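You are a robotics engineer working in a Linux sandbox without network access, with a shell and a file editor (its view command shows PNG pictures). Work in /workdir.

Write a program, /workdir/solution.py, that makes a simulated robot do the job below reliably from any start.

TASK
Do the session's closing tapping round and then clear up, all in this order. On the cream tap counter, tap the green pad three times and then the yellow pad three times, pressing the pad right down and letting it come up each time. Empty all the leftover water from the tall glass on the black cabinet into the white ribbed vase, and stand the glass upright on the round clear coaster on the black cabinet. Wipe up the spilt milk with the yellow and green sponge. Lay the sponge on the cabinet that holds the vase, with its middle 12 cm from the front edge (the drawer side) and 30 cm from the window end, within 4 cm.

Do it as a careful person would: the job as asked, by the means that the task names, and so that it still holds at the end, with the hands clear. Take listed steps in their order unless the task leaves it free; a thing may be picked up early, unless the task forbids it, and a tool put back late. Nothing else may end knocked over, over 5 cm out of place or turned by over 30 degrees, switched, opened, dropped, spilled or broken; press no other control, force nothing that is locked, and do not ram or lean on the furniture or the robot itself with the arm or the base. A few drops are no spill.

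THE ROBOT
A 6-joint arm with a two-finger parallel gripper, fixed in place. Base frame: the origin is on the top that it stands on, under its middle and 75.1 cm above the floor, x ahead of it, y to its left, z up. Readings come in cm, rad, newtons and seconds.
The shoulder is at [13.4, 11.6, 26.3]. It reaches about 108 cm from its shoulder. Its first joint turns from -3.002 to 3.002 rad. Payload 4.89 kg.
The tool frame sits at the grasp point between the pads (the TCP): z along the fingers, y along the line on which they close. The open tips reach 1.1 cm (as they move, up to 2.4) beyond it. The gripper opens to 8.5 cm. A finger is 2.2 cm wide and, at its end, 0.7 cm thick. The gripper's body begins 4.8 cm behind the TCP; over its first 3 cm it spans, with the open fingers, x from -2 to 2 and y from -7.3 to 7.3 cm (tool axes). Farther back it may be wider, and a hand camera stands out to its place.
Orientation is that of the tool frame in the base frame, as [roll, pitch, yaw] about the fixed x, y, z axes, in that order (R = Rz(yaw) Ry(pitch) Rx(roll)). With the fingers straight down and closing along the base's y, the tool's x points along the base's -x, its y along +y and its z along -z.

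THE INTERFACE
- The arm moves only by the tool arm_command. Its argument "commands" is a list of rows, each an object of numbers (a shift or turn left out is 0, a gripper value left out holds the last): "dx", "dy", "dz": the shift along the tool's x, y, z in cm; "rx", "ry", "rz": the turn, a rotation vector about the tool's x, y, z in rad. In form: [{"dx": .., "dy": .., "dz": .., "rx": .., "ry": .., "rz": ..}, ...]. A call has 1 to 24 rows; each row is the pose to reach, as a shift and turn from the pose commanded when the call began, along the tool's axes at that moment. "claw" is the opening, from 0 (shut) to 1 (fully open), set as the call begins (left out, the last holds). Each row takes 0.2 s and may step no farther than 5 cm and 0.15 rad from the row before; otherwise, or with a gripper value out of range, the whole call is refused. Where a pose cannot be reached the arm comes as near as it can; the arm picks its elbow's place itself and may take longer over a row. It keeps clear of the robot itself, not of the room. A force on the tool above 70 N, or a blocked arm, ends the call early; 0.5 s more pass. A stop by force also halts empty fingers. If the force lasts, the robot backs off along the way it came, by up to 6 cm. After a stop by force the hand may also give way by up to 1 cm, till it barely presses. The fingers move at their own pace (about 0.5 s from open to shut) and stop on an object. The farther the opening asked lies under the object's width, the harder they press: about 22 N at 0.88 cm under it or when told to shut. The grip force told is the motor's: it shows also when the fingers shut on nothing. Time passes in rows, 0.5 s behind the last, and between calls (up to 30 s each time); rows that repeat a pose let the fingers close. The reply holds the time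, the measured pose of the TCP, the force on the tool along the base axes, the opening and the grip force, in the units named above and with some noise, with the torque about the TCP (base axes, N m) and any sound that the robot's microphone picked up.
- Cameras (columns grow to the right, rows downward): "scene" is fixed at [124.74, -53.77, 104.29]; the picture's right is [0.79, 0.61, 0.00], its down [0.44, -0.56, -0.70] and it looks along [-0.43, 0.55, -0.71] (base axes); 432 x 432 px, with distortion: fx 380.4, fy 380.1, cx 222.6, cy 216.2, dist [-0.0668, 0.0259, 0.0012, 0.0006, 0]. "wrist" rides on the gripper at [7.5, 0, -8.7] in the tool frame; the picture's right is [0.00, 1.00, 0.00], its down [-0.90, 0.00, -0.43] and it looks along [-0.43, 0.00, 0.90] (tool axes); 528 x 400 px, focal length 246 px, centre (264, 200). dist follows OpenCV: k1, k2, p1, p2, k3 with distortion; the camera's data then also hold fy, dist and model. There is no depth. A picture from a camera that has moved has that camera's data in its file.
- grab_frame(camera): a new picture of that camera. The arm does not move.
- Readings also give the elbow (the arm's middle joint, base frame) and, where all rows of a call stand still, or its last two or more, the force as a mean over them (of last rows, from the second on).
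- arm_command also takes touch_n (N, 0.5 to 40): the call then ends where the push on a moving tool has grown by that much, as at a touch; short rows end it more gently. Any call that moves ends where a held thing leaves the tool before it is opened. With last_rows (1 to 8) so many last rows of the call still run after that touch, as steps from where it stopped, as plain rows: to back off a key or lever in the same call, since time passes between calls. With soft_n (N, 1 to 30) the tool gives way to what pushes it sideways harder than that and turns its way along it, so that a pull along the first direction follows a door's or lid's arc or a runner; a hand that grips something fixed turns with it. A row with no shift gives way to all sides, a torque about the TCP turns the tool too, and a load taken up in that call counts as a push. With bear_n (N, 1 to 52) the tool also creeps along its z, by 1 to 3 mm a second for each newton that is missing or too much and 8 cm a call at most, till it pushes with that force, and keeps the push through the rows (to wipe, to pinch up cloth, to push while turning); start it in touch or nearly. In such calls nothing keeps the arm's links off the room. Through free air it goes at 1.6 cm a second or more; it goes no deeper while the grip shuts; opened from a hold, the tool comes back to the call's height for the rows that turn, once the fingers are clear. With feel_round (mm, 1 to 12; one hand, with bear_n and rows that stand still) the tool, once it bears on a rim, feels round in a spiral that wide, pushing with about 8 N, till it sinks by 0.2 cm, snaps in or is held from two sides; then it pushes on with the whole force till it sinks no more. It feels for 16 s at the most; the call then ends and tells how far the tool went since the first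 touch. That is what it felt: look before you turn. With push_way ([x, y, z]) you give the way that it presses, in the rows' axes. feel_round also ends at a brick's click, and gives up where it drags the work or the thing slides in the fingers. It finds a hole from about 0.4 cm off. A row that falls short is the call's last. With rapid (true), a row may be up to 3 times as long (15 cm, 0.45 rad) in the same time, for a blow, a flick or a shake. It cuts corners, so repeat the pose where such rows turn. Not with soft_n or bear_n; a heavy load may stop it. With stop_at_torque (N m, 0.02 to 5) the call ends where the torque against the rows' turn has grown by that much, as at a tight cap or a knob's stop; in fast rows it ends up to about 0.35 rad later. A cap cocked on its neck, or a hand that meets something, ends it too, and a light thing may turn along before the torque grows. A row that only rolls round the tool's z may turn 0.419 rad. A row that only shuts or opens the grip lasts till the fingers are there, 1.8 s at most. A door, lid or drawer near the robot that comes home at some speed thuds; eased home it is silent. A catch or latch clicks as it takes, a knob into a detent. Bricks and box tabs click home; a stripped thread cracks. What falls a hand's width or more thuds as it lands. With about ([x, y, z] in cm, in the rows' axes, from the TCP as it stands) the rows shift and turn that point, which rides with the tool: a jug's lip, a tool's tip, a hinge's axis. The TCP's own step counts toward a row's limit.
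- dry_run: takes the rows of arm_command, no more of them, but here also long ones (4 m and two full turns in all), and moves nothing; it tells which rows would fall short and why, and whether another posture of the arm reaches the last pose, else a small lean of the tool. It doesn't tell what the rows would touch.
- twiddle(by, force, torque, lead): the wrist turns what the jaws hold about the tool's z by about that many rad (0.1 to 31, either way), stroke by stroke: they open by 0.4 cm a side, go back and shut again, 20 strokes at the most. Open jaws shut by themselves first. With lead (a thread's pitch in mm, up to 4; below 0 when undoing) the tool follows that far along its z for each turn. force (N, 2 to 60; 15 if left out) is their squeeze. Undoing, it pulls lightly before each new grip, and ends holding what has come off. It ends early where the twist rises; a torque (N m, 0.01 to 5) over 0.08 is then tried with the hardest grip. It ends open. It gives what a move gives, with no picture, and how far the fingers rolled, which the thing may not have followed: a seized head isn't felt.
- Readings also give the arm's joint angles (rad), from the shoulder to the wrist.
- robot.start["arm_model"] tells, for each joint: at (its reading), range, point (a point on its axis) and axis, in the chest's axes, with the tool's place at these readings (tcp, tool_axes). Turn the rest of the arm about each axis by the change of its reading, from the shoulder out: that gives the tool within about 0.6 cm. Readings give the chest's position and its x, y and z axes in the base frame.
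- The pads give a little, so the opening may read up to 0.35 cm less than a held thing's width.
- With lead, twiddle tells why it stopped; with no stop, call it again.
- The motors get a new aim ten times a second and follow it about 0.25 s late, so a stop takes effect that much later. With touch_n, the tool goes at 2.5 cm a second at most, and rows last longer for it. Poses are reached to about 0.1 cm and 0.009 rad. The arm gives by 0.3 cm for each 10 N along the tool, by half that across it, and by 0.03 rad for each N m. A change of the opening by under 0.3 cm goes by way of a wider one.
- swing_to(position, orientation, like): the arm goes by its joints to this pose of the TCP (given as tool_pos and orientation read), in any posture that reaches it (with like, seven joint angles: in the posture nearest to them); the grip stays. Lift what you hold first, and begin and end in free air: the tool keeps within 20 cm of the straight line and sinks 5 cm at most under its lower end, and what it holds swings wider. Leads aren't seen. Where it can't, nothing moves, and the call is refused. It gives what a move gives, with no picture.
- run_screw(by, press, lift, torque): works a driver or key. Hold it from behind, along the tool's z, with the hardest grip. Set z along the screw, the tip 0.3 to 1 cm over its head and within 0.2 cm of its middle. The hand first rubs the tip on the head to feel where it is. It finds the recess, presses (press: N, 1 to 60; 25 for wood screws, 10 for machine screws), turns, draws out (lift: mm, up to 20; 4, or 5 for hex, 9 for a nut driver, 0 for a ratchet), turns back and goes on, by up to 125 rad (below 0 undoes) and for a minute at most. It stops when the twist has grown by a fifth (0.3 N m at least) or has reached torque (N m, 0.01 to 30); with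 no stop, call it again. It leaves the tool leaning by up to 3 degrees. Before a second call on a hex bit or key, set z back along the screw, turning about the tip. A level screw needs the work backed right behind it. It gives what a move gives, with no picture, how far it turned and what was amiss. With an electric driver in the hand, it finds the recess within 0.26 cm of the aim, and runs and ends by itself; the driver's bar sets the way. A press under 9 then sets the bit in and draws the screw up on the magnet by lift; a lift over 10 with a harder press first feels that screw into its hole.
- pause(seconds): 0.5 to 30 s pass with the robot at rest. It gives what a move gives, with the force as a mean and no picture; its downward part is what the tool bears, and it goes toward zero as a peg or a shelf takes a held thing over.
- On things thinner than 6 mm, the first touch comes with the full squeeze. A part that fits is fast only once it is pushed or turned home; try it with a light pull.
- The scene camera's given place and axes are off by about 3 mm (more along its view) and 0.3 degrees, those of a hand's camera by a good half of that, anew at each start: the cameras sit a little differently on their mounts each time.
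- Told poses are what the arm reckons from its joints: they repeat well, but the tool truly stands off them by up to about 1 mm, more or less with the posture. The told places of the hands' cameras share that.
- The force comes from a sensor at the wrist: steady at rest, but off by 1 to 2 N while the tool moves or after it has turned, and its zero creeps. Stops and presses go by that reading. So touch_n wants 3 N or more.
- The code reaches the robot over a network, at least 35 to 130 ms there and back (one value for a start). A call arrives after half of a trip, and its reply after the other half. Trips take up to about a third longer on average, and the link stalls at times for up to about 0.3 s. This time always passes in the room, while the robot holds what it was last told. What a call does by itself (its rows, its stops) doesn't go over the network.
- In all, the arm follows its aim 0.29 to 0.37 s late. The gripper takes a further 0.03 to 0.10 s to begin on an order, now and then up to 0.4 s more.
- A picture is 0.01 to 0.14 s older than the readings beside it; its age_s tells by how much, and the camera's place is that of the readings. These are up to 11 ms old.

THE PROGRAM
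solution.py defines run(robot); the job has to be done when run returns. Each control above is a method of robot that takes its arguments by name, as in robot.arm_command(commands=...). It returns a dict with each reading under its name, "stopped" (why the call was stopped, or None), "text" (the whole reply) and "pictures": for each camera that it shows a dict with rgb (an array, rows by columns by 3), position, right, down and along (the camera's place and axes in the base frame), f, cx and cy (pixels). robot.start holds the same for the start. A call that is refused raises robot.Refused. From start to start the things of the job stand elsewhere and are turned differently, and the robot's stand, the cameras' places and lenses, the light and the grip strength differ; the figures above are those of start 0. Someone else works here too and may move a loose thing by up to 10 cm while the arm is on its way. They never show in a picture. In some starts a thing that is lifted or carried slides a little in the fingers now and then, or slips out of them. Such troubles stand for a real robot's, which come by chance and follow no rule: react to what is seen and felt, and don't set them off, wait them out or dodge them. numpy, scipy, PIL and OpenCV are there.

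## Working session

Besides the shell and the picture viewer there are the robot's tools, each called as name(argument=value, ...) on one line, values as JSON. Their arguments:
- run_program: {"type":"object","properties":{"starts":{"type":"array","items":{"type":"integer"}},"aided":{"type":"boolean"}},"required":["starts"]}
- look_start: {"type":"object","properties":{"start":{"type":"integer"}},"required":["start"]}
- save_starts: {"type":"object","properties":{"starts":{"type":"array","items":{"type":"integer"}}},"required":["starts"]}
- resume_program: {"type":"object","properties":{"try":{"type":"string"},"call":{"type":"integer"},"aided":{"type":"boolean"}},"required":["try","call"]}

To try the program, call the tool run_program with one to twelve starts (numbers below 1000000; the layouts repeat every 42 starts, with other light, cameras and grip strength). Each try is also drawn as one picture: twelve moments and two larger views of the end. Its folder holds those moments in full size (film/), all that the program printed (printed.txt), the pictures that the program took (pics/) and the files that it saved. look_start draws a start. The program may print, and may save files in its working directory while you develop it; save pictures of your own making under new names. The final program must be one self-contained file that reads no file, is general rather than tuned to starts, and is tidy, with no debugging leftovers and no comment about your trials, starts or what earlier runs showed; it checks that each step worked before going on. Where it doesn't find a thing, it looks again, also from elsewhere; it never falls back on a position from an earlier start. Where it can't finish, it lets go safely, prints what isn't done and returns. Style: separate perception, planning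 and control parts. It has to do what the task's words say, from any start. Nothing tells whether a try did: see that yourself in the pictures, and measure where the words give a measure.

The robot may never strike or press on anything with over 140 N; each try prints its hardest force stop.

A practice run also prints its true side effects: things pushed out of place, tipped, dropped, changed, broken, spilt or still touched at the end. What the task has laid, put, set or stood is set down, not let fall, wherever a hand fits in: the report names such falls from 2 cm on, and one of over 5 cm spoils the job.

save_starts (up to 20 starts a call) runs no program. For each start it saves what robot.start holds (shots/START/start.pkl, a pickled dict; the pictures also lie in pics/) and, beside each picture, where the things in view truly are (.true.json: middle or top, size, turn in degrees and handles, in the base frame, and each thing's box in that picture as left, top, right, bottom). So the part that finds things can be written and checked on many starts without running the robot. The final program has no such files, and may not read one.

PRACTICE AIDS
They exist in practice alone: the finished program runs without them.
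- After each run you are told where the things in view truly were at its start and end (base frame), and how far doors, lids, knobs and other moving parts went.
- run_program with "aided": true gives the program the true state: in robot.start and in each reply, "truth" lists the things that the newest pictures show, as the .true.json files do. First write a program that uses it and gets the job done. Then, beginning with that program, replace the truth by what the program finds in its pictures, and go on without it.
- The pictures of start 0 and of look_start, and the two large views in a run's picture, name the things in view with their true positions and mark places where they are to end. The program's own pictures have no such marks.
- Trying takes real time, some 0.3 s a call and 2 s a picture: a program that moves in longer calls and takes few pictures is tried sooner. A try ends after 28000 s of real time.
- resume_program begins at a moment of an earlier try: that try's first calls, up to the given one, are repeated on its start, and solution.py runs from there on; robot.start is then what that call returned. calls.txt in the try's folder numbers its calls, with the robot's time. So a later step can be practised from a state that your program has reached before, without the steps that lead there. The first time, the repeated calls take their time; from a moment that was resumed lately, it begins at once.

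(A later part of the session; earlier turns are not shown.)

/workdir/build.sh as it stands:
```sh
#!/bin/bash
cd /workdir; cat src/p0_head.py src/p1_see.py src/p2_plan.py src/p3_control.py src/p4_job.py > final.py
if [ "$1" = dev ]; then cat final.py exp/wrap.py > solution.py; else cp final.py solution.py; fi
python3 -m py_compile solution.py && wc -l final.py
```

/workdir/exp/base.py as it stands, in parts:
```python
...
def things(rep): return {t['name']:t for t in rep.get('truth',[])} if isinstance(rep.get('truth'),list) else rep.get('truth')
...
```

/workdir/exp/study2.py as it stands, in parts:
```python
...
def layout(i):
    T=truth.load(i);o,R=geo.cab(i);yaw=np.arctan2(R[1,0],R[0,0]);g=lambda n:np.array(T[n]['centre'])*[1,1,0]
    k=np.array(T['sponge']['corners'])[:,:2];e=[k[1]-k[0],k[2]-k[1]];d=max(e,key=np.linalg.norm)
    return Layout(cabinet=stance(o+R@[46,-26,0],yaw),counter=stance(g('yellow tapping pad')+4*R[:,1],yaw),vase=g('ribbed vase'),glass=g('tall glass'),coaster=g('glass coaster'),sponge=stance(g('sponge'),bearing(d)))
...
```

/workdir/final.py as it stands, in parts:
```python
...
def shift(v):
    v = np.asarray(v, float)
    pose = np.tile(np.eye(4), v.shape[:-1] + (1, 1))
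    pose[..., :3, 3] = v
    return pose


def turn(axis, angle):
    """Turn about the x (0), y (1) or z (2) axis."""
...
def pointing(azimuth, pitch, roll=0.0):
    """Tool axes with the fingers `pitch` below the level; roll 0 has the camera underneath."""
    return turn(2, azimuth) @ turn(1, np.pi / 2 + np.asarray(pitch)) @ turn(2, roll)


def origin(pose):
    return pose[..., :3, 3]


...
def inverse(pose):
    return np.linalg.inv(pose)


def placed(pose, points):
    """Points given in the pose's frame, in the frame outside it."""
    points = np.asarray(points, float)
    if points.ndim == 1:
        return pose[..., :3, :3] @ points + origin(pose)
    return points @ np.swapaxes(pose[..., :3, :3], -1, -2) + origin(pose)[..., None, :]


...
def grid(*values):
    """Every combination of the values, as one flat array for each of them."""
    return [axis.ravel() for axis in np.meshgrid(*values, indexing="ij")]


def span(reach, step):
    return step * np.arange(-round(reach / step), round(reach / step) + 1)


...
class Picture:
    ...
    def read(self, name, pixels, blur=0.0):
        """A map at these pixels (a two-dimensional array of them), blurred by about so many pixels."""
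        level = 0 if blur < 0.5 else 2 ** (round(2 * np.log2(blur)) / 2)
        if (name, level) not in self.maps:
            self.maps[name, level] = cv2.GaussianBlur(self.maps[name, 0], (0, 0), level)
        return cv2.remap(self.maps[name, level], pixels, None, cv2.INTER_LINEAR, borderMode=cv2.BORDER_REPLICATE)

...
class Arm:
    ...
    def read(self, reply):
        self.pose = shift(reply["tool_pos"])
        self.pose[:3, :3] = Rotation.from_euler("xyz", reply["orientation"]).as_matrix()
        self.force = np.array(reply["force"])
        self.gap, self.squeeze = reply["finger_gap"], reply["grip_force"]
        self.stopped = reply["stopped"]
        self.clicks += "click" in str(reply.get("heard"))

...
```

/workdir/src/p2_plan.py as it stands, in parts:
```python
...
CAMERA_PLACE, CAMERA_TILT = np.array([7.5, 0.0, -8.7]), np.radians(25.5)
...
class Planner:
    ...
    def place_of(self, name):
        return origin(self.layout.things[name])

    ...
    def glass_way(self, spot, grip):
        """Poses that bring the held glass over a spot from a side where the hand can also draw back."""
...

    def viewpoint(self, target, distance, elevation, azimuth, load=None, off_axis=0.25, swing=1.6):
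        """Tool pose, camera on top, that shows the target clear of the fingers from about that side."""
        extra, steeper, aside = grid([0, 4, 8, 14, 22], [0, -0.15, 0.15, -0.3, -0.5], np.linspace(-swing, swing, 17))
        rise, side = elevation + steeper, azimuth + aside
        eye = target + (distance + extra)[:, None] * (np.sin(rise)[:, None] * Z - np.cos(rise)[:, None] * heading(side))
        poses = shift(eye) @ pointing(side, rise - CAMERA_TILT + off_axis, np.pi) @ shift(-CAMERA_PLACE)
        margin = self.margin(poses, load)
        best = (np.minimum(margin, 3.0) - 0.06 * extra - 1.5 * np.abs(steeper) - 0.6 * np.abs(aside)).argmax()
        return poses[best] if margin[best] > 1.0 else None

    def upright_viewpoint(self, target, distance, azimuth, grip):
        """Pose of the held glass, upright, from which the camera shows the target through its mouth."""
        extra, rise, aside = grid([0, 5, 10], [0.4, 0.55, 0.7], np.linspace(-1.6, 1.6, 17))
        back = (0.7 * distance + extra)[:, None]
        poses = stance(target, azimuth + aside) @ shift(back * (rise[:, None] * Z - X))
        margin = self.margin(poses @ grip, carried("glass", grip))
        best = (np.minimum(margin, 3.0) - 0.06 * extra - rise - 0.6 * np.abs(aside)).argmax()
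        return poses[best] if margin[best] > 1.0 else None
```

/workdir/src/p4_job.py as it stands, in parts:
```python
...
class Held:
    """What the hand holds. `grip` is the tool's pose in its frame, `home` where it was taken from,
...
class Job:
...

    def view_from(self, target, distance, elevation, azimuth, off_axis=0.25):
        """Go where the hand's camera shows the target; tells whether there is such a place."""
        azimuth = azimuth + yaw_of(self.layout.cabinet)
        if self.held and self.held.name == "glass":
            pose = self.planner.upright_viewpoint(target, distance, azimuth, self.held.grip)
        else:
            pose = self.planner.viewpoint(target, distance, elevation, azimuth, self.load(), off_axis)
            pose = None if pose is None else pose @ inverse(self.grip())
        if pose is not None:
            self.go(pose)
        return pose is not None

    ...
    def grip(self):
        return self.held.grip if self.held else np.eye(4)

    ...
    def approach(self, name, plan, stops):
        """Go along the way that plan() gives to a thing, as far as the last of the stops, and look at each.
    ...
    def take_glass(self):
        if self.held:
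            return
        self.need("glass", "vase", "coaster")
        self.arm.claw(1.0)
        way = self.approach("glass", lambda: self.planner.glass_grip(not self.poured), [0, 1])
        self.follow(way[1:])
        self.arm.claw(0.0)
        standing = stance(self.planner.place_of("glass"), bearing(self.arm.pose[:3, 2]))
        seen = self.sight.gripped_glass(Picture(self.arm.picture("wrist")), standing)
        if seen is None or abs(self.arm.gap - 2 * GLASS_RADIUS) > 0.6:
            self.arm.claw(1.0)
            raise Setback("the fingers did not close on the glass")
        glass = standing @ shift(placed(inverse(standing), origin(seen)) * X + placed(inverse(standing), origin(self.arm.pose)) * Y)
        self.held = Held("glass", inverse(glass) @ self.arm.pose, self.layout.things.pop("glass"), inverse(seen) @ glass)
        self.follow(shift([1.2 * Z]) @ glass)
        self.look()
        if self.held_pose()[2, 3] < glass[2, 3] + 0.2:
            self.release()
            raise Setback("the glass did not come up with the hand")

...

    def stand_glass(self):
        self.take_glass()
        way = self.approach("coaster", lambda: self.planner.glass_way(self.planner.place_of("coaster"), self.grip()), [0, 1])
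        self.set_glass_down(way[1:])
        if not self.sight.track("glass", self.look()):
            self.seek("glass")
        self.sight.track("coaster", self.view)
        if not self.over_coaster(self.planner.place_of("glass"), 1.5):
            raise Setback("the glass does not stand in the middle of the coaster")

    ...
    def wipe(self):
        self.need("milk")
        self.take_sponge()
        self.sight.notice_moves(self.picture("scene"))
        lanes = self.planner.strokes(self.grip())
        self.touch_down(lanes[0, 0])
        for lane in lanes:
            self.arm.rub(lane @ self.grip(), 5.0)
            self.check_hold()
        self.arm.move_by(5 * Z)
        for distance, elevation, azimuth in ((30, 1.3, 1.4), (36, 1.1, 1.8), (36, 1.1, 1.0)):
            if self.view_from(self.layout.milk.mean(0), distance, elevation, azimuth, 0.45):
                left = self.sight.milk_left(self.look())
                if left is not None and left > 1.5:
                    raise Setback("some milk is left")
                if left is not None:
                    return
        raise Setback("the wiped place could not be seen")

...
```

```bash
cd /workdir && cat showlog.py dev.py; python3 showlog.py runs/013_start7 3 42 43 44 46 47 48; ls runs/013_start7
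```

```text
import pickle,sys,cv2,mont
LOG=pickle.load(open(f'runs/{sys.argv[1]}/log.pkl','rb'))
if len(sys.argv)==2: print([(i,l['tag']) for i,l in enumerate(LOG)])
else:
    ims=[]
    for i in map(int,sys.argv[3:]):
        im=LOG[i]['cam']['rgb'][...,::-1].copy();cv2.putText(im,f"{i} {LOG[i]['tag']}",(5,15),0,0.5,(0,255,255),1);ims.append(im)
    cv2.imwrite('tmp/a.png',mont.mont(ims,int(sys.argv[2])))
import numpy as np,truth,geo,logs,cv2,time
exec(''.join(open(f'/workdir/src/{f}').read() for f in ('p0_head.py','p1_see.py','p2_plan.py','p3_control.py','p4_job.py')))
def true_cab(i):
    c,R=geo.cab(i);return stance(c,np.arctan2(R[1,0],R[0,0]))@shift([46,-25.7,0])
def true_poses(T):
    g=lambda n:flat(np.array(T[n]['centre']));o={}
    if 'yellow tapping pad' in T: o['counter']=stance(g('yellow tapping pad'),bearing(g('yellow tapping pad')-g('green tapping pad')))@shift([0,4,0])
    for n,k in (('vase','ribbed vase'),('glass','tall glass'),('coaster','glass coaster')):
        if k in T: o[n]=shift(g(k))
    if 'sponge' in T:
        k=np.array(T['sponge']['corners'])[:,:2];o['sponge']=stance(g('sponge'),bearing(max([k[1]-k[0],k[2]-k[1]],key=np.linalg.norm)))
    return o
BALL=unit(np.array([p for p in itertools.product((-1.,0,1),repeat=3) if any(p)]))
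def arm_bodies(K,pose):
    j=K.solve(pose)[0];out=[]
    for c,r in K.spheres(j)+[(placed(pose,np.vstack([HAND,FINGERTIPS])[:,:3]),np.vstack([HAND,FINGERTIPS])[:,3])]:
        out+=[a+(b+0.8)*BALL for a,b in zip(c,r)]
    return out
def pic(l,K):
    p=Picture(l['cam'])
    return p.without_fingers(l['gap']) if l['name']=='wrist' else p.without(arm_bodies(K,l['pose']))
def start_pics(i):
    s=truth.start(i);K=Kinematics(s);pose=shift(s['tool_pos']);pose[:3,:3]=Rotation.from_euler('xyz',s['orientation']).as_matrix()
    return [pic(dict(cam=s['pictures'][n],name=n,gap=8.5,pose=pose),K) for n in('scene','wrist')]
def err(pose,true,period=2*np.pi):
    d=inverse(true)@pose;return np.r_[origin(d)[:2],np.degrees(wrap(yaw_of(d),period))].round(1)
calls.txt
film
film.png
log.pkl
pics
printed.txt
solution.pyTraceback (most recent call last):
  File "/workdir/showlog.py", line 2, in <module>
    LOG=pickle.load(open(f'runs/{sys.argv[1]}/log.pkl','rb'))
                    ~~~~^^^^^^^^^^^^^^^^^^^^^^^^^^^^^^^^^^^^
FileNotFoundError: [Errno 2] No such file or directory: 'runs/runs/013_start7/log.pkl'
```

View /workdir/tmp/a.png

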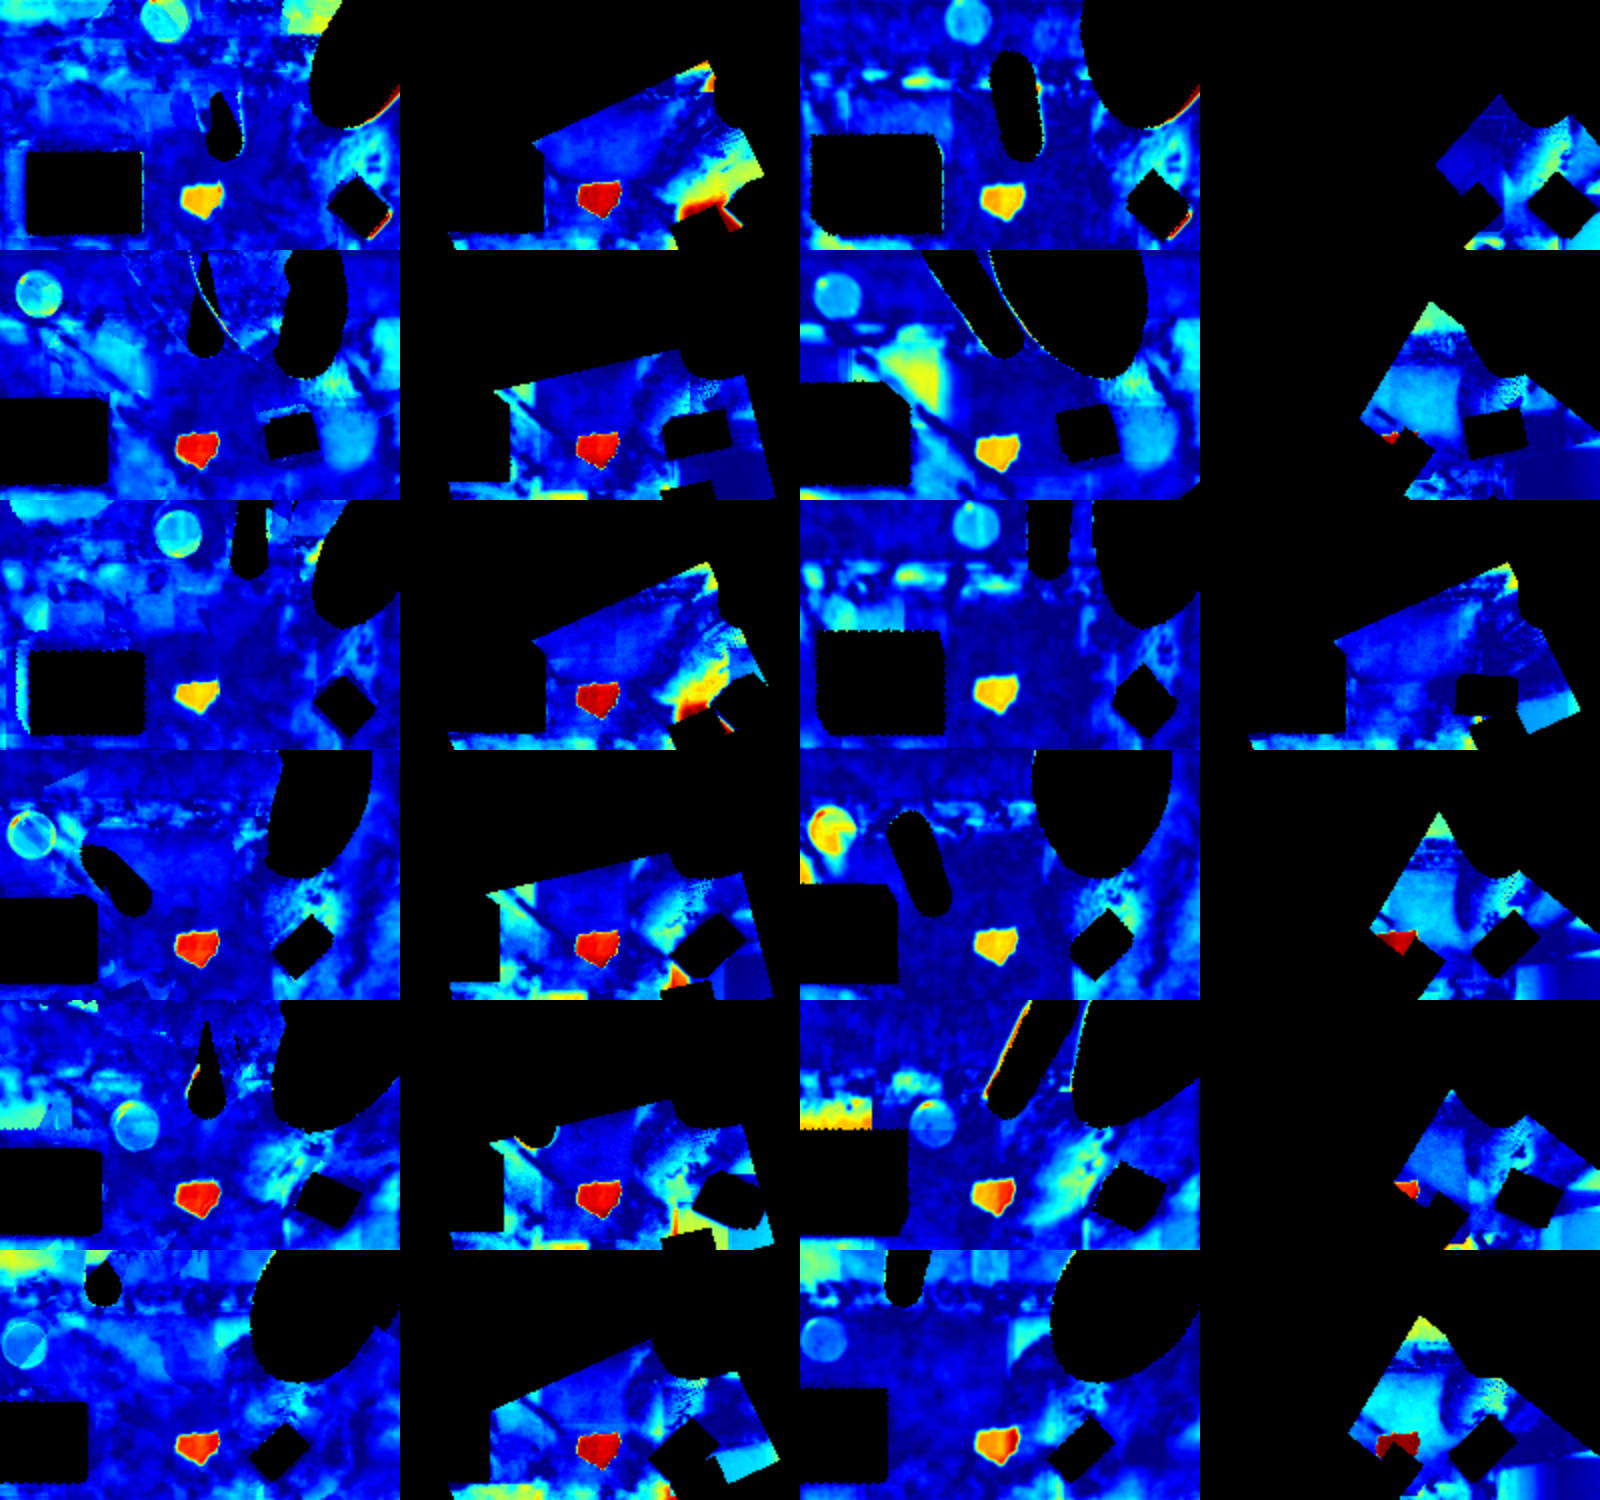

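```bash
cd /workdir && python3 showlog.py 013_start7 3 42 43 44 46 47 48
```

```text
(no output)
```

View /workdir/tmp/a.png

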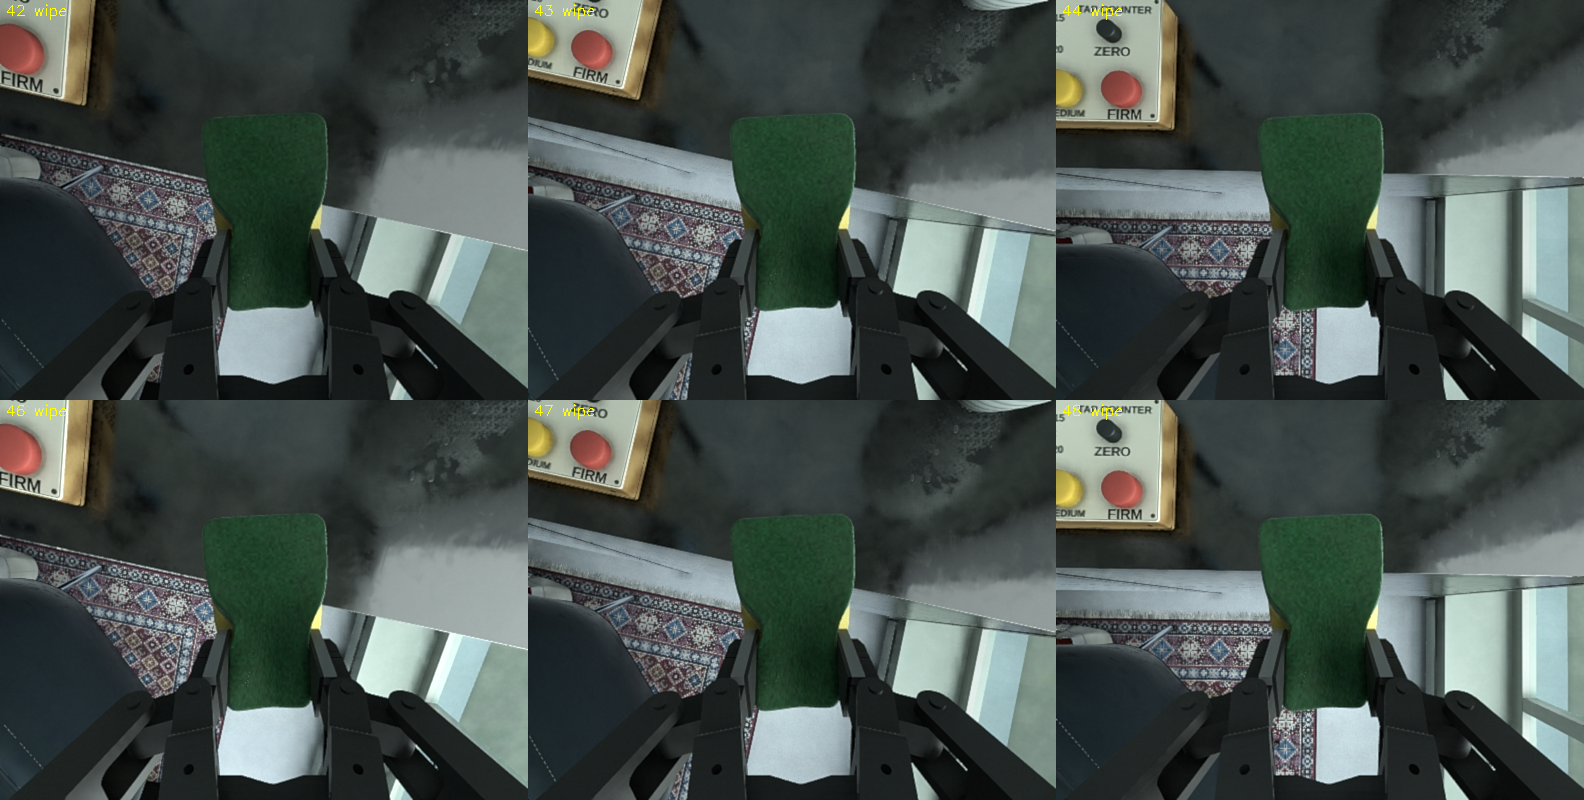

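```bash
cd /workdir && python3 - <<'EOF'
import re
p='src/p2_plan.py';s=open(p).read()
old=s[s.index("    def viewpoint(self"):s.index("    def upright_viewpoint")]
new='''    def viewpoint(self, target, distance, elevation, azimuth, load, off_axis):
        """Tool pose, camera on top, that shows the target from about that side.
        In the picture it is to lie by the two angles `off_axis` beside and above the middle."""
        extra, steeper, aside = grid([0, 4, 8, 14, 22], [0, -0.15, 0.15, -0.3, -0.5], span(1.6, 0.2))
        rise, side = elevation + steeper, azimuth + aside
        poses = (shift(target) @ pointing(side, rise, np.pi) @ shift(-(distance + extra)[:, None] * Z)
                 @ turn(0, off_axis[0]) @ turn(1, CAMERA_TILT - off_axis[1]) @ shift(-CAMERA_PLACE))
        margin = self.margin(poses, load)
        best = (np.minimum(margin, 3.0) - 0.06 * extra - 1.5 * np.abs(steeper) - 0.6 * np.abs(aside)).argmax()
        return poses[best] if margin[best] > 1.0 else None

'''
s=s.replace(old,new).replace("np.linspace(-1.6, 1.6, 17)","span(1.6, 0.2)")
open(p,'w').write(s)
p='src/p4_job.py';s=open(p).read()
s=s.replace("azimuth, off_axis=0.25):","azimuth, off_axis=(0.0, 0.25)):")
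s=s.replace('''        for distance, elevation, azimuth in ((30, 1.3, 1.4), (36, 1.1, 1.8), (36, 1.1, 1.0)):
            if self.view_from(self.layout.milk.mean(0), distance, elevation, azimuth, 0.45):''','''        for distance, elevation, beside in ((32, 1.3, 0.55), (32, 1.3, -0.55), (40, 1.0, 0.55)):
            if self.view_from(self.layout.milk.mean(0), distance, elevation, 1.4, (beside, 0.25)):''')
s=s.replace('''        glass = standing @ shift(placed(inverse(standing), origin(seen)) * X + placed(inverse(standing), origin(self.arm.pose)) * Y)
        self.held = Held("glass", inverse(glass) @ self.arm.pose, self.layout.things.pop("glass"), inverse(seen) @ glass)
''','''        depth, between = placed(inverse(standing), [origin(seen), origin(self.arm.pose)])
        glass = standing @ shift(depth * X + between * Y)
        home = self.layout.things.pop("glass")
        self.held = Held("glass", inverse(glass) @ self.arm.pose, home, inverse(seen) @ glass)
''')
s=s.replace('''        way = self.approach("coaster", lambda: self.planner.glass_way(self.planner.place_of("coaster"), self.grip()), [0, 1])
''','''        way = self.approach("coaster", self.plan_standing, [0, 1])
''').replace('''    def stand_glass(self):''','''    def plan_standing(self):
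        return self.planner.glass_way(self.planner.place_of("coaster"), self.grip())

    def stand_glass(self):''')
open(p,'w').write(s)
EOF
./build.sh dev; awk 'length>120{print FILENAME": "FNR}' src/*.py
```

```text
1479 final.py
```

run_program(starts=[10,13,19,25,34,40,41,11], aided=true)

```text
start 10: the program ran to its end; ended at 239 s after 131 calls; force stops 0; side effects: none; picture: runs/014_start10/film.png
truly, at the start (base frame, cm): green tapping pad middle [52.6, -4.0, 4.3], slid to -0.0 (shut 0.0, open 0.6); yellow tapping pad middle [59.6, -4.0, 4.3], slid to -0.0 (shut 0.0, open 0.6); tall glass middle [71.9, 30.6, 7.9], turned 89.0 degrees; ribbed vase middle [111.1, 17.9, 13.6], turned 0.0 degrees; glass coaster middle [54.5, 19.4, 0.5], turned -14.0 degrees; sponge middle [108.8, -0.1, 1.6]; right cabinet top top [82.9, 13.0, 0.0], turned 0.0 degrees
truly, at the end (base frame, cm): green tapping pad middle [52.6, -4.0, 4.3], slid to -0.0 (shut 0.0, open 0.6); yellow tapping pad middle [59.6, -4.0, 4.3], slid to -0.0 (shut 0.0, open 0.6); tall glass middle [54.9, 18.9, 8.4], turned 109.0 degrees; ribbed vase middle [111.1, 17.9, 13.6], turned 0.0 degrees; sponge middle [98.8, -0.1, 1.6]; right cabinet top top [82.9, 13.0, 0.0], turned 0.0 degrees; red tapping pad middle [66.6, -4.0, 4.3], slid to -0.0 (shut 0.0, open 0.6); zero button middle [64.9, 2.8, 4.2], slid to -0.0 (shut 0.0, open 0.6); tap counter middle [59.6, 0.0, 1.8], turned 0.0 degrees
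truly, parts that move: green tapping pad slides from 0 (shut) to 6 (open) mm: -0 at the start, -0 to 6 on the way, -0 at the end; yellow tapping pad slides from 0 (shut) to 6 (open) mm: -0 at the start, -0 to 6 on the way, -0 at the end; zero button slides from 0 (shut) to 6 (open) mm: -0 at the start, -0 to -0 on the way, -0 at the end; red tapping pad slides from 0 (shut) to 6 (open) mm: -0 at the start, -0 to -0 on the way, -0 at the end; counter pointer turns from 0 (shut) to 243 (open) degrees: 0 at the start, 0 to 72.9 on the way, 72.9 at the end; right cabinet upper drawer slides from 0 (shut) to 400 (open) mm: 0 at the start, 0 to 0 on the way, 0 at the end
survey: cab [-0.5  0.5] -0.5 vase 1.5 counter 0.3 sponge 0.8 glass 0.3 coaster 0.1 milk ([-46.0, 11.0], 49) pics 8
  TRACK vase empty_glass/approach seen True err 0.3 jump 1.7 log 32
  TRACK coaster stand_glass seen False err 0.3 jump 0.0 log 40
The job is done.
end: glass-coaster [ 0.4 -0.5] tilt 0 sponge [-30.1  12.9   1.6] cpu 15

start 13: the program ran to its end; ended at 230 s after 125 calls; force stops 0; side effects: none; picture: runs/014_start13/film.png
truly, at the start (base frame, cm): green tapping pad middle [52.1, -4.0, 4.3], slid to -0.0 (shut 0.0, open 0.6); yellow tapping pad middle [59.1, -4.0, 4.3], slid to -0.0 (shut 0.0, open 0.6); tall glass middle [80.2, 24.4, 7.9], turned -132.0 degrees; ribbed vase middle [110.6, 17.9, 13.6], turned 0.0 degrees; glass coaster middle [61.0, 34.7, 0.5], turned -90.0 degrees; sponge middle [107.2, -2.7, 1.6]; right cabinet top top [82.9, 13.0, 0.0], turned 0.0 degrees
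truly, at the end (base frame, cm): green tapping pad middle [52.1, -4.0, 4.3], slid to -0.0 (shut 0.0, open 0.6); yellow tapping pad middle [59.1, -4.0, 4.3], slid to -0.0 (shut 0.0, open 0.6); tall glass middle [61.0, 34.4, 8.4], turned -173.0 degrees; ribbed vase middle [110.6, 17.9, 13.6], turned 0.0 degrees; sponge middle [98.9, -0.9, 1.6]; right cabinet top top [82.9, 13.0, 0.0], turned 0.0 degrees; red tapping pad middle [66.1, -4.0, 4.3], slid to -0.0 (shut 0.0, open 0.6); zero button middle [64.4, 2.8, 4.2], slid to -0.0 (shut 0.0, open 0.6); tap counter middle [59.1, 0.0, 1.8], turned 0.0 degrees
truly, parts that move: green tapping pad slides from 0 (shut) to 6 (open) mm: -0 at the start, -0 to 6 on the way, -0 at the end; yellow tapping pad slides from 0 (shut) to 6 (open) mm: -0 at the start, -0 to 6 on the way, -0 at the end; zero button slides from 0 (shut) to 6 (open) mm: -0 at the start, -0 to -0 on the way, -0 at the end; red tapping pad slides from 0 (shut) to 6 (open) mm: -0 at the start, -0 to -0 on the way, -0 at the end; counter pointer turns from 0 (shut) to 243 (open) degrees: 0 at the start, 0 to 72.9 on the way, 72.9 at the end; right cabinet upper drawer slides from 0 (shut) to 400 (open) mm: 0 at the start, 0 to 0 on the way, 0 at the end
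survey: cab [-0.4  0.2] 0.0 vase 0.7 counter 0.3 sponge 0.5 glass 0.5 coaster 0.3 milk ([-46.0, 12.0], 48) pics 8
  milk left None log 42
  milk left None log 43
The job is done.
end: glass-coaster [ 0.  -0.3] tilt 0 sponge [-30.   12.1   1.6] cpu 17

start 19: the program ran to its end; ended at 238 s after 126 calls; force stops 0; side effects: sponge was laid on the spill, not wiped over it; picture: runs/014_start19/film.png
truly, at the start (base frame, cm): green tapping pad middle [20.5, -33.2, 4.2], slid to -0.0 (shut 0.0, open 0.6); yellow tapping pad middle [25.5, -38.2, 4.2], slid to -0.0 (shut 0.0, open 0.6); tall glass middle [54.4, -36.0, 7.9], turned -24.0 degrees; ribbed vase middle [82.0, -63.5, 13.6], turned 131.0 degrees; glass coaster middle [62.2, -27.6, 0.5], turned -30.0 degrees; sponge middle [70.1, -81.4, 1.6]; right cabinet top top [60.8, -49.4, 0.0], turned -45.0 degrees
truly, at the end (base frame, cm): green tapping pad middle [20.5, -33.2, 4.2], slid to -0.0 (shut 0.0, open 0.6); yellow tapping pad middle [25.5, -38.2, 4.2], slid to -0.0 (shut 0.0, open 0.6); tall glass middle [54.5, -35.9, 7.9], turned -33.0 degrees; ribbed vase middle [82.0, -63.5, 13.6], turned 131.0 degrees; glass coaster middle [62.2, -27.6, 0.5], turned -30.0 degrees; sponge middle [70.1, -81.4, 1.6]; right cabinet top top [60.8, -49.4, 0.0], turned -45.0 degrees; zero button middle [34.0, -37.1, 4.2], slid to -0.0 (shut 0.0, open 0.6); red tapping pad middle [30.4, -43.1, 4.3], slid to -0.0 (shut 0.0, open 0.6); tap counter middle [28.3, -35.3, 1.8], turned -45.0 degrees; counter pointer middle [27.1, -30.0, 3.8], turned to 72.9 degrees (shut 0.0, open 243.0); right cabinet upper drawer middle [56.5, -53.7, -22.7], slid to 0.0 (shut 0.0, open 40.0)
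truly, parts that move: green tapping pad slides from 0 (shut) to 6 (open) mm: -0 at the start, -0 to 6 on the way, -0 at the end; yellow tapping pad slides from 0 (shut) to 6 (open) mm: -0 at the start, -0 to 6 on the way, -0 at the end; zero button slides from 0 (shut) to 6 (open) mm: -0 at the start, -0 to -0 on the way, -0 at the end; red tapping pad slides from 0 (shut) to 6 (open) mm: -0 at the start, -0 to -0 on the way, -0 at the end; counter pointer turns from 0 (shut) to 243 (open) degrees: 0 at the start, 0 to 72.9 on the way, 72.9 at the end; right cabinet upper drawer slides from 0 (shut) to 400 (open) mm: 0 at the start, 0 to 0 on the way, 0 at the end
survey: cab [0.4 0.6] 0.2 vase 0.8 counter 0.4 sponge 0.4 glass 0.3 coaster 0.2 milk ([-46.0, 11.0], 44) pics 8
  STOP empty_glass 110.1 stopped in row 13: the arm was blocked; the commanded pose is now the measured one
  SETBACK  114.0 Setback('stopped in row 13: the arm was blocked; the commanded pose is now the measured one') log 34
  STOP empty_glass 133.6 stopped in row 13: the arm was blocked; the commanded pose is now the measured one
  SETBACK  137.4 Setback('stopped in row 13: the arm was blocked; the commanded pose is now the measured one') log 37
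  STOP empty_glass 157.6 stopped in row 13: the arm was blocked; the commanded pose is now the measured one
  SETBACK  161.3 Setback('stopped in row 13: the arm was blocked; the commanded pose is now the measured one') log 40
  STOP empty_glass 182.2 stopped in row 13: the arm was blocked; the commanded pose is now the measured one
  SETBACK  185.8 Setback('stopped in row 13: the arm was blocked; the commanded pose is now the measured one') log 43
  STOP empty_glass 205.4 stopped in row 13: the arm was blocked; the commanded pose is now the measured one
  SETBACK let_go 209.4 Setback('stopped in row 13: the arm was blocked; the commanded pose is now the measured one') log 46
Stopped: stopped in row 13: the arm was blocked; the commanded pose is now the measured one. Not done: empty the glass into the vase; stand the glass on the coaster; wipe up the milk; lay the sponge in its place.
end: glass-coaster [-7.7 -8.3] tilt 0 sponge [-16.8   9.9   1.6] cpu 18

start 25: the program ran to its end; ended at 235 s after 123 calls; force stops 0; side effects: sponge was laid on the spill, not wiped over it; picture: runs/014_start25/film.png
truly, at the start (base frame, cm): green tapping pad middle [21.2, -33.9, 4.3], slid to -0.0 (shut 0.0, open 0.6); yellow tapping pad middle [26.2, -38.9, 4.3], slid to -0.0 (shut 0.0, open 0.6); tall glass middle [61.8, -48.9, 7.9], turned -165.0 degrees; ribbed vase middle [78.0, -59.7, 13.6], turned -45.0 degrees; glass coaster middle [47.1, -10.7, 0.5], turned -16.0 degrees; sponge middle [61.5, -72.9, 1.6]; right cabinet top top [60.8, -49.4, 0.0], turned -45.0 degrees
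truly, at the end (base frame, cm): green tapping pad middle [21.2, -33.9, 4.3], slid to -0.0 (shut 0.0, open 0.6); tall glass middle [62.5, -48.3, 7.9], turned -175.0 degrees; ribbed vase middle [78.0, -59.7, 13.6], turned -45.0 degrees; glass coaster middle [47.1, -10.7, 0.5], turned -16.0 degrees; sponge middle [61.5, -72.9, 1.6]; right cabinet top top [60.8, -49.4, 0.0], turned -45.0 degrees; zero button middle [34.7, -37.8, 4.2], slid to -0.0 (shut 0.0, open 0.6); tap counter middle [29.0, -36.1, 1.8], turned -45.0 degrees; right cabinet upper drawer middle [56.5, -53.7, -22.7], slid to 0.0 (shut 0.0, open 40.0)
truly, parts that move: green tapping pad slides from 0 (shut) to 6 (open) mm: -0 at the start, -0 to 6 on the way, -0 at the end; yellow tapping pad slides from 0 (shut) to 6 (open) mm: -0 at the start, -0 to 6 on the way, -0 at the end; zero button slides from 0 (shut) to 6 (open) mm: -0 at the start, -0 to -0 on the way, -0 at the end; red tapping pad slides from 0 (shut) to 6 (open) mm: -0 at the start, -0 to -0 on the way, -0 at the end; counter pointer turns from 0 (shut) to 243 (open) degrees: 0 at the start, 0 to 72.9 on the way, 72.9 at the end; right cabinet upper drawer slides from 0 (shut) to 400 (open) mm: 0 at the start, 0 to 0 on the way, 0 at the end
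survey: cab [0.5 0.5] 0.3 vase 0.9 counter 0.4 sponge 0.5 glass 0.3 coaster 0.3 milk ([-47.0, 12.0], 47) pics 8
  STOP empty_glass 110.0 stopped in row 13: the arm was blocked; the commanded pose is now the measured one
  SETBACK  113.8 Setback('stopped in row 13: the arm was blocked; the commanded pose is now the measured one') log 34
  STOP empty_glass 133.1 stopped in row 13: the arm was blocked; the commanded pose is now the measured one
  SETBACK  136.8 Setback('stopped in row 13: the arm was blocked; the commanded pose is now the measured one') log 37
  STOP empty_glass 157.0 stopped in row 13: the arm was blocked (upper arm on something outside); the commanded pose is now the measured one
  SETBACK  160.9 Setback('stopped in row 13: the arm was blocked (upper arm on something outside); the commanded pose is now the measured one') log 40
  STOP empty_glass 180.2 stopped in row 13: the arm was blocked; the commanded pose is now the measured one
  SETBACK  183.9 Setback('stopped in row 13: the arm was blocked; the commanded pose is now the measured one') log 43
  STOP empty_glass 204.4 stopped in row 13: the arm was blocked (upper arm on something outside); the commanded pose is now the measured one
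  SETBACK let_go 208.3 Setback('stopped in row 13: the arm was blocked (upper arm on something outside); the commanded pose is now the measured one') log 46
Stopped: stopped in row 13: the arm was blocked (upper arm on something outside); the commanded pose is now the measured one. Not done: empty the glass into the vase; stand the glass on the coaster; wipe up the milk; lay the sponge in its place.
end: glass-coaster [ 15.4 -37.6] tilt 0 sponge [-28.9   9.9   1.6] cpu 19

start 34: the program ran to its end; ended at 227 s after 122 calls; force stops 0; side effects: none; picture: runs/014_start34/film.png
truly, at the start (base frame, cm): green tapping pad middle [51.5, -4.0, 4.3], slid to -0.0 (shut 0.0, open 0.6); yellow tapping pad middle [58.5, -4.0, 4.3], slid to -0.0 (shut 0.0, open 0.6); tall glass middle [79.6, 21.5, 7.9], turned 39.0 degrees; ribbed vase middle [109.9, 17.9, 13.6], turned 0.0 degrees; glass coaster middle [59.3, 16.4, 0.5], turned 61.0 degrees; sponge middle [105.9, -2.1, 1.6]; right cabinet top top [87.9, 13.0, 0.0], turned 0.0 degrees
truly, at the end (base frame, cm): green tapping pad middle [51.5, -4.0, 4.3], slid to -0.0 (shut 0.0, open 0.6); yellow tapping pad middle [58.5, -4.0, 4.3], slid to -0.0 (shut 0.0, open 0.6); tall glass middle [59.4, 16.5, 8.4], turned 73.0 degrees; ribbed vase middle [109.9, 17.9, 13.6], turned 0.0 degrees; glass coaster middle [59.3, 16.4, 0.5], turned 61.0 degrees; sponge middle [103.1, -0.9, 1.6]; right cabinet top top [87.9, 13.0, 0.0], turned 0.0 degrees; red tapping pad middle [65.5, -4.0, 4.3], slid to -0.0 (shut 0.0, open 0.6); zero button middle [63.8, 2.8, 4.2], slid to -0.0 (shut 0.0, open 0.6)
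truly, parts that move: green tapping pad slides from 0 (shut) to 6 (open) mm: -0 at the start, -0 to 6 on the way, -0 at the end; yellow tapping pad slides from 0 (shut) to 6 (open) mm: -0 at the start, -0 to 6 on the way, -0 at the end; zero button slides from 0 (shut) to 6 (open) mm: -0 at the start, -0 to -0 on the way, -0 at the end; red tapping pad slides from 0 (shut) to 6 (open) mm: -0 at the start, -0 to -0 on the way, -0 at the end; counter pointer turns from 0 (shut) to 243 (open) degrees: 0 at the start, 0 to 72.9 on the way, 72.9 at the end; right cabinet upper drawer slides from 0 (shut) to 400 (open) mm: 0 at the start, 0 to 0 on the way, 0 at the end
survey: cab [-0.8  0.7] 0.1 vase 0.6 counter 0.3 sponge 0.4 glass 0.4 coaster 0.0 milk ([-46.0, 11.0], 48) pics 8
The job is done.
end: glass-coaster [0.1 0.1] tilt 0 sponge [-30.8  12.1   1.6] cpu 15

start 40: the program ran to its end; ended at 251 s after 156 calls; force stops 0; side effects: none; picture: runs/014_start40/film.png
truly, at the start (base frame, cm): green tapping pad middle [47.5, -4.0, 4.3], slid to -0.0 (shut 0.0, open 0.6); yellow tapping pad middle [54.5, -4.0, 4.3], slid to -0.0 (shut 0.0, open 0.6); tall glass middle [81.7, 13.0, 7.9], turned 36.0 degrees; ribbed vase middle [110.6, 17.9, 13.6], turned 7.0 degrees; glass coaster middle [76.3, 27.1, 0.5], turned -39.0 degrees; sponge middle [110.9, -3.9, 1.6]
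truly, at the end (base frame, cm): green tapping pad middle [47.5, -4.0, 4.3], slid to -0.0 (shut 0.0, open 0.6); yellow tapping pad middle [54.5, -4.0, 4.3], slid to -0.0 (shut 0.0, open 0.6); tall glass middle [76.1, 28.0, 8.4], turned 41.0 degrees; ribbed vase middle [110.6, 17.9, 13.6], turned 7.0 degrees; glass coaster middle [76.3, 27.1, 0.5], turned -39.0 degrees; sponge middle [81.4, -3.0, 4.7]; right cabinet top top [82.9, 13.0, 0.0], turned 0.0 degrees; red tapping pad middle [61.5, -4.0, 4.3], slid to -0.0 (shut 0.0, open 0.6); zero button middle [59.8, 2.8, 4.2], slid to -0.0 (shut 0.0, open 0.6); tap counter middle [54.5, 0.0, 1.8], turned 0.0 degrees
truly, parts that move: green tapping pad slides from 0 (shut) to 6 (open) mm: -0 at the start, -0 to 6 on the way, -0 at the end; yellow tapping pad slides from 0 (shut) to 6 (open) mm: -0 at the start, -0 to 6 on the way, -0 at the end; zero button slides from 0 (shut) to 6 (open) mm: -0 at the start, -0 to -0 on the way, -0 at the end; red tapping pad slides from 0 (shut) to 6 (open) mm: -0 at the start, -0 to -0 on the way, -0 at the end; counter pointer turns from 0 (shut) to 243 (open) degrees: 0 at the start, 0 to 72.9 on the way, 72.9 at the end; right cabinet upper drawer slides from 0 (shut) to 400 (open) mm: 0 at the start, 0 to 0 on the way, 0 at the end
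  TRACK coaster stand_glass/approach seen False err 0.2 jump 0.0 log 37
  TRACK coaster stand_glass/approach seen False err 0.2 jump 0.0 log 41
  TRACK coaster stand_glass/approach seen True err 1.0 jump 1.1 log 45
  TRACK sponge wipe/take_sponge/approach seen True err 0.9 jump 0.7 log 48
  MOVED sponge wipe/take_sponge 184.3 [110.9, -3.9, 1.6] -> [111.9, -4.2, 1.6] tcp [109.  -7.   3.]
  SLID sponge wipe 205.5 [-2.7  0.8  3.5] -> [-4.8 -1.4  1.7] tcp [78. -6.  3.] gap 3.52 
  STOP wipe 205.5 stopped in row 18: the held thing left the tool; the commanded pose is now the measured one
  SETBACK  205.5 Setback('stopped in row 18: the held thing left the tool; the commanded pose is now the measured one') log 50
  TRACK sponge recover/recover/seek seen False err 2.7 jump 0.0 log 50
  TRACK sponge recover/recover/seek seen False err 2.7 jump 0.0 log 51
  SETBACK let_go 250.5 Unfinished('the sponge was not found') log 66
Stopped: the sponge was not found. Not done: wipe up the milk; lay the sponge in its place.
end: glass-coaster [-0.2  0.9] tilt 0 sponge [-47.5  10.    4.7] cpu 23

start 41: the program ran to its end; ended at 257 s after 136 calls; force stops 0; side effects: none; picture: runs/014_start41/film.png
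truly, at the start (base frame, cm): green tapping pad middle [27.7, -33.4, 4.3], slid to -0.0 (shut 0.0, open 0.6); yellow tapping pad middle [32.7, -38.3, 4.3], slid to -0.0 (shut 0.0, open 0.6); tall glass middle [63.1, -36.7, 7.9], turned -135.0 degrees; ribbed vase middle [84.5, -59.2, 13.6], turned -45.0 degrees; glass coaster middle [52.1, -23.3, 0.5], turned 86.0 degrees; sponge middle [69.0, -72.2, 1.6]; right cabinet top top [60.8, -42.3, 0.0], turned -45.0 degrees
truly, at the end (base frame, cm): green tapping pad middle [27.7, -33.4, 4.3], slid to -0.0 (shut 0.0, open 0.6); yellow tapping pad middle [32.7, -38.3, 4.3], slid to -0.0 (shut 0.0, open 0.6); tall glass middle [51.9, -23.4, 8.4], turned -110.0 degrees; ribbed vase middle [84.5, -59.2, 13.6], turned -45.0 degrees; glass coaster middle [52.1, -23.3, 0.5], turned 86.0 degrees; sponge middle [62.5, -63.3, 1.6]; right cabinet top top [60.8, -42.3, 0.0], turned -45.0 degrees; red tapping pad middle [37.6, -43.3, 4.3], slid to -0.0 (shut 0.0, open 0.6); zero button middle [41.2, -37.2, 4.2], slid to -0.0 (shut 0.0, open 0.6); tap counter middle [35.5, -35.5, 1.8], turned -45.0 degrees
truly, parts that move: green tapping pad slides from 0 (shut) to 6 (open) mm: -0 at the start, -0 to 6 on the way, -0 at the end; yellow tapping pad slides from 0 (shut) to 6 (open) mm: -0 at the start, -0 to 6 on the way, -0 at the end; zero button slides from 0 (shut) to 6 (open) mm: -0 at the start, -0 to -0 on the way, -0 at the end; red tapping pad slides from 0 (shut) to 6 (open) mm: -0 at the start, -0 to -0 on the way, -0 at the end; counter pointer turns from 0 (shut) to 243 (open) degrees: 0 at the start, 0 to 72.9 on the way, 72.9 at the end
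survey: cab [0.1 0.5] 0.0 vase 0.4 counter 0.3 sponge 0.2 glass 0.4 coaster 0.1 milk ([-46.0, 11.0], 45) pics 8
  milk left 1.9200000000000004 log 42
  SETBACK  210.0 Setback('some milk is left') log 43
The job is done.
end: glass-coaster [-0.2 -0.1] tilt 0 sponge [-29.9  12.4   1.6] cpu 18

start 11: the program ran to its end; ended at 237 s after 130 calls; force stops 0; side effects: none; picture: runs/014_start11/film.png
truly, at the start (base frame, cm): green tapping pad middle [45.1, -9.0, 4.3], slid to -0.0 (shut 0.0, open 0.6); yellow tapping pad middle [52.1, -9.0, 4.3], slid to -0.0 (shut 0.0, open 0.6); tall glass middle [81.5, 4.1, 7.9], turned 101.0 degrees; ribbed vase middle [105.1, 14.6, 13.6], turned 14.0 degrees; glass coaster middle [60.8, 16.3, 0.5], turned -38.0 degrees; sponge middle [108.3, -8.5, 1.6]; right cabinet top top [82.9, 8.0, 0.0], turned 0.0 degrees
truly, at the end (base frame, cm): green tapping pad middle [45.1, -9.0, 4.3], slid to -0.0 (shut 0.0, open 0.6); yellow tapping pad middle [52.1, -9.0, 4.3], slid to -0.0 (shut 0.0, open 0.6); tall glass middle [60.6, 16.3, 8.4], turned 145.0 degrees; ribbed vase middle [105.1, 14.6, 13.6], turned 14.0 degrees; sponge middle [98.9, -5.0, 1.6]; right cabinet top top [82.9, 8.0, 0.0], turned 0.0 degrees; red tapping pad middle [59.1, -9.0, 4.3], slid to -0.0 (shut 0.0, open 0.6); zero button middle [57.4, -2.2, 4.2], slid to -0.0 (shut 0.0, open 0.6)
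truly, parts that move: green tapping pad slides from 0 (shut) to 6 (open) mm: -0 at the start, -0 to 6 on the way, -0 at the end; yellow tapping pad slides from 0 (shut) to 6 (open) mm: -0 at the start, -0 to 6 on the way, -0 at the end; red tapping pad slides from 0 (shut) to 6 (open) mm: -0 at the start, -0 to -0 on the way, -0 at the end; zero button slides from 0 (shut) to 6 (open) mm: -0 at the start, -0 to -0 on the way, -0 at the end; counter pointer turns from 0 (shut) to 243 (open) degrees: 0 at the start, 0 to 72.9 on the way, 72.9 at the end; right cabinet upper drawer slides from 0 (shut) to 400 (open) mm: 0 at the start, 0 to 0 on the way, 0 at the end
survey: cab [0.1 1.1] 0.3 vase 0.5 counter 0.4 sponge 0.5 glass 0.5 coaster 0.5 milk ([-47.0, 12.0], 46) pics 8
  SLID tall glass empty_glass/approach 96.8 [-2.5  0.   0.6] -> [-3.  -0.   0.8] tcp [95.  4. 30.] gap 6.64 1
The job is done.
end: glass-coaster [-0.2  0. ] tilt 0 sponge [-30.   13.    1.6] cpu 17
```

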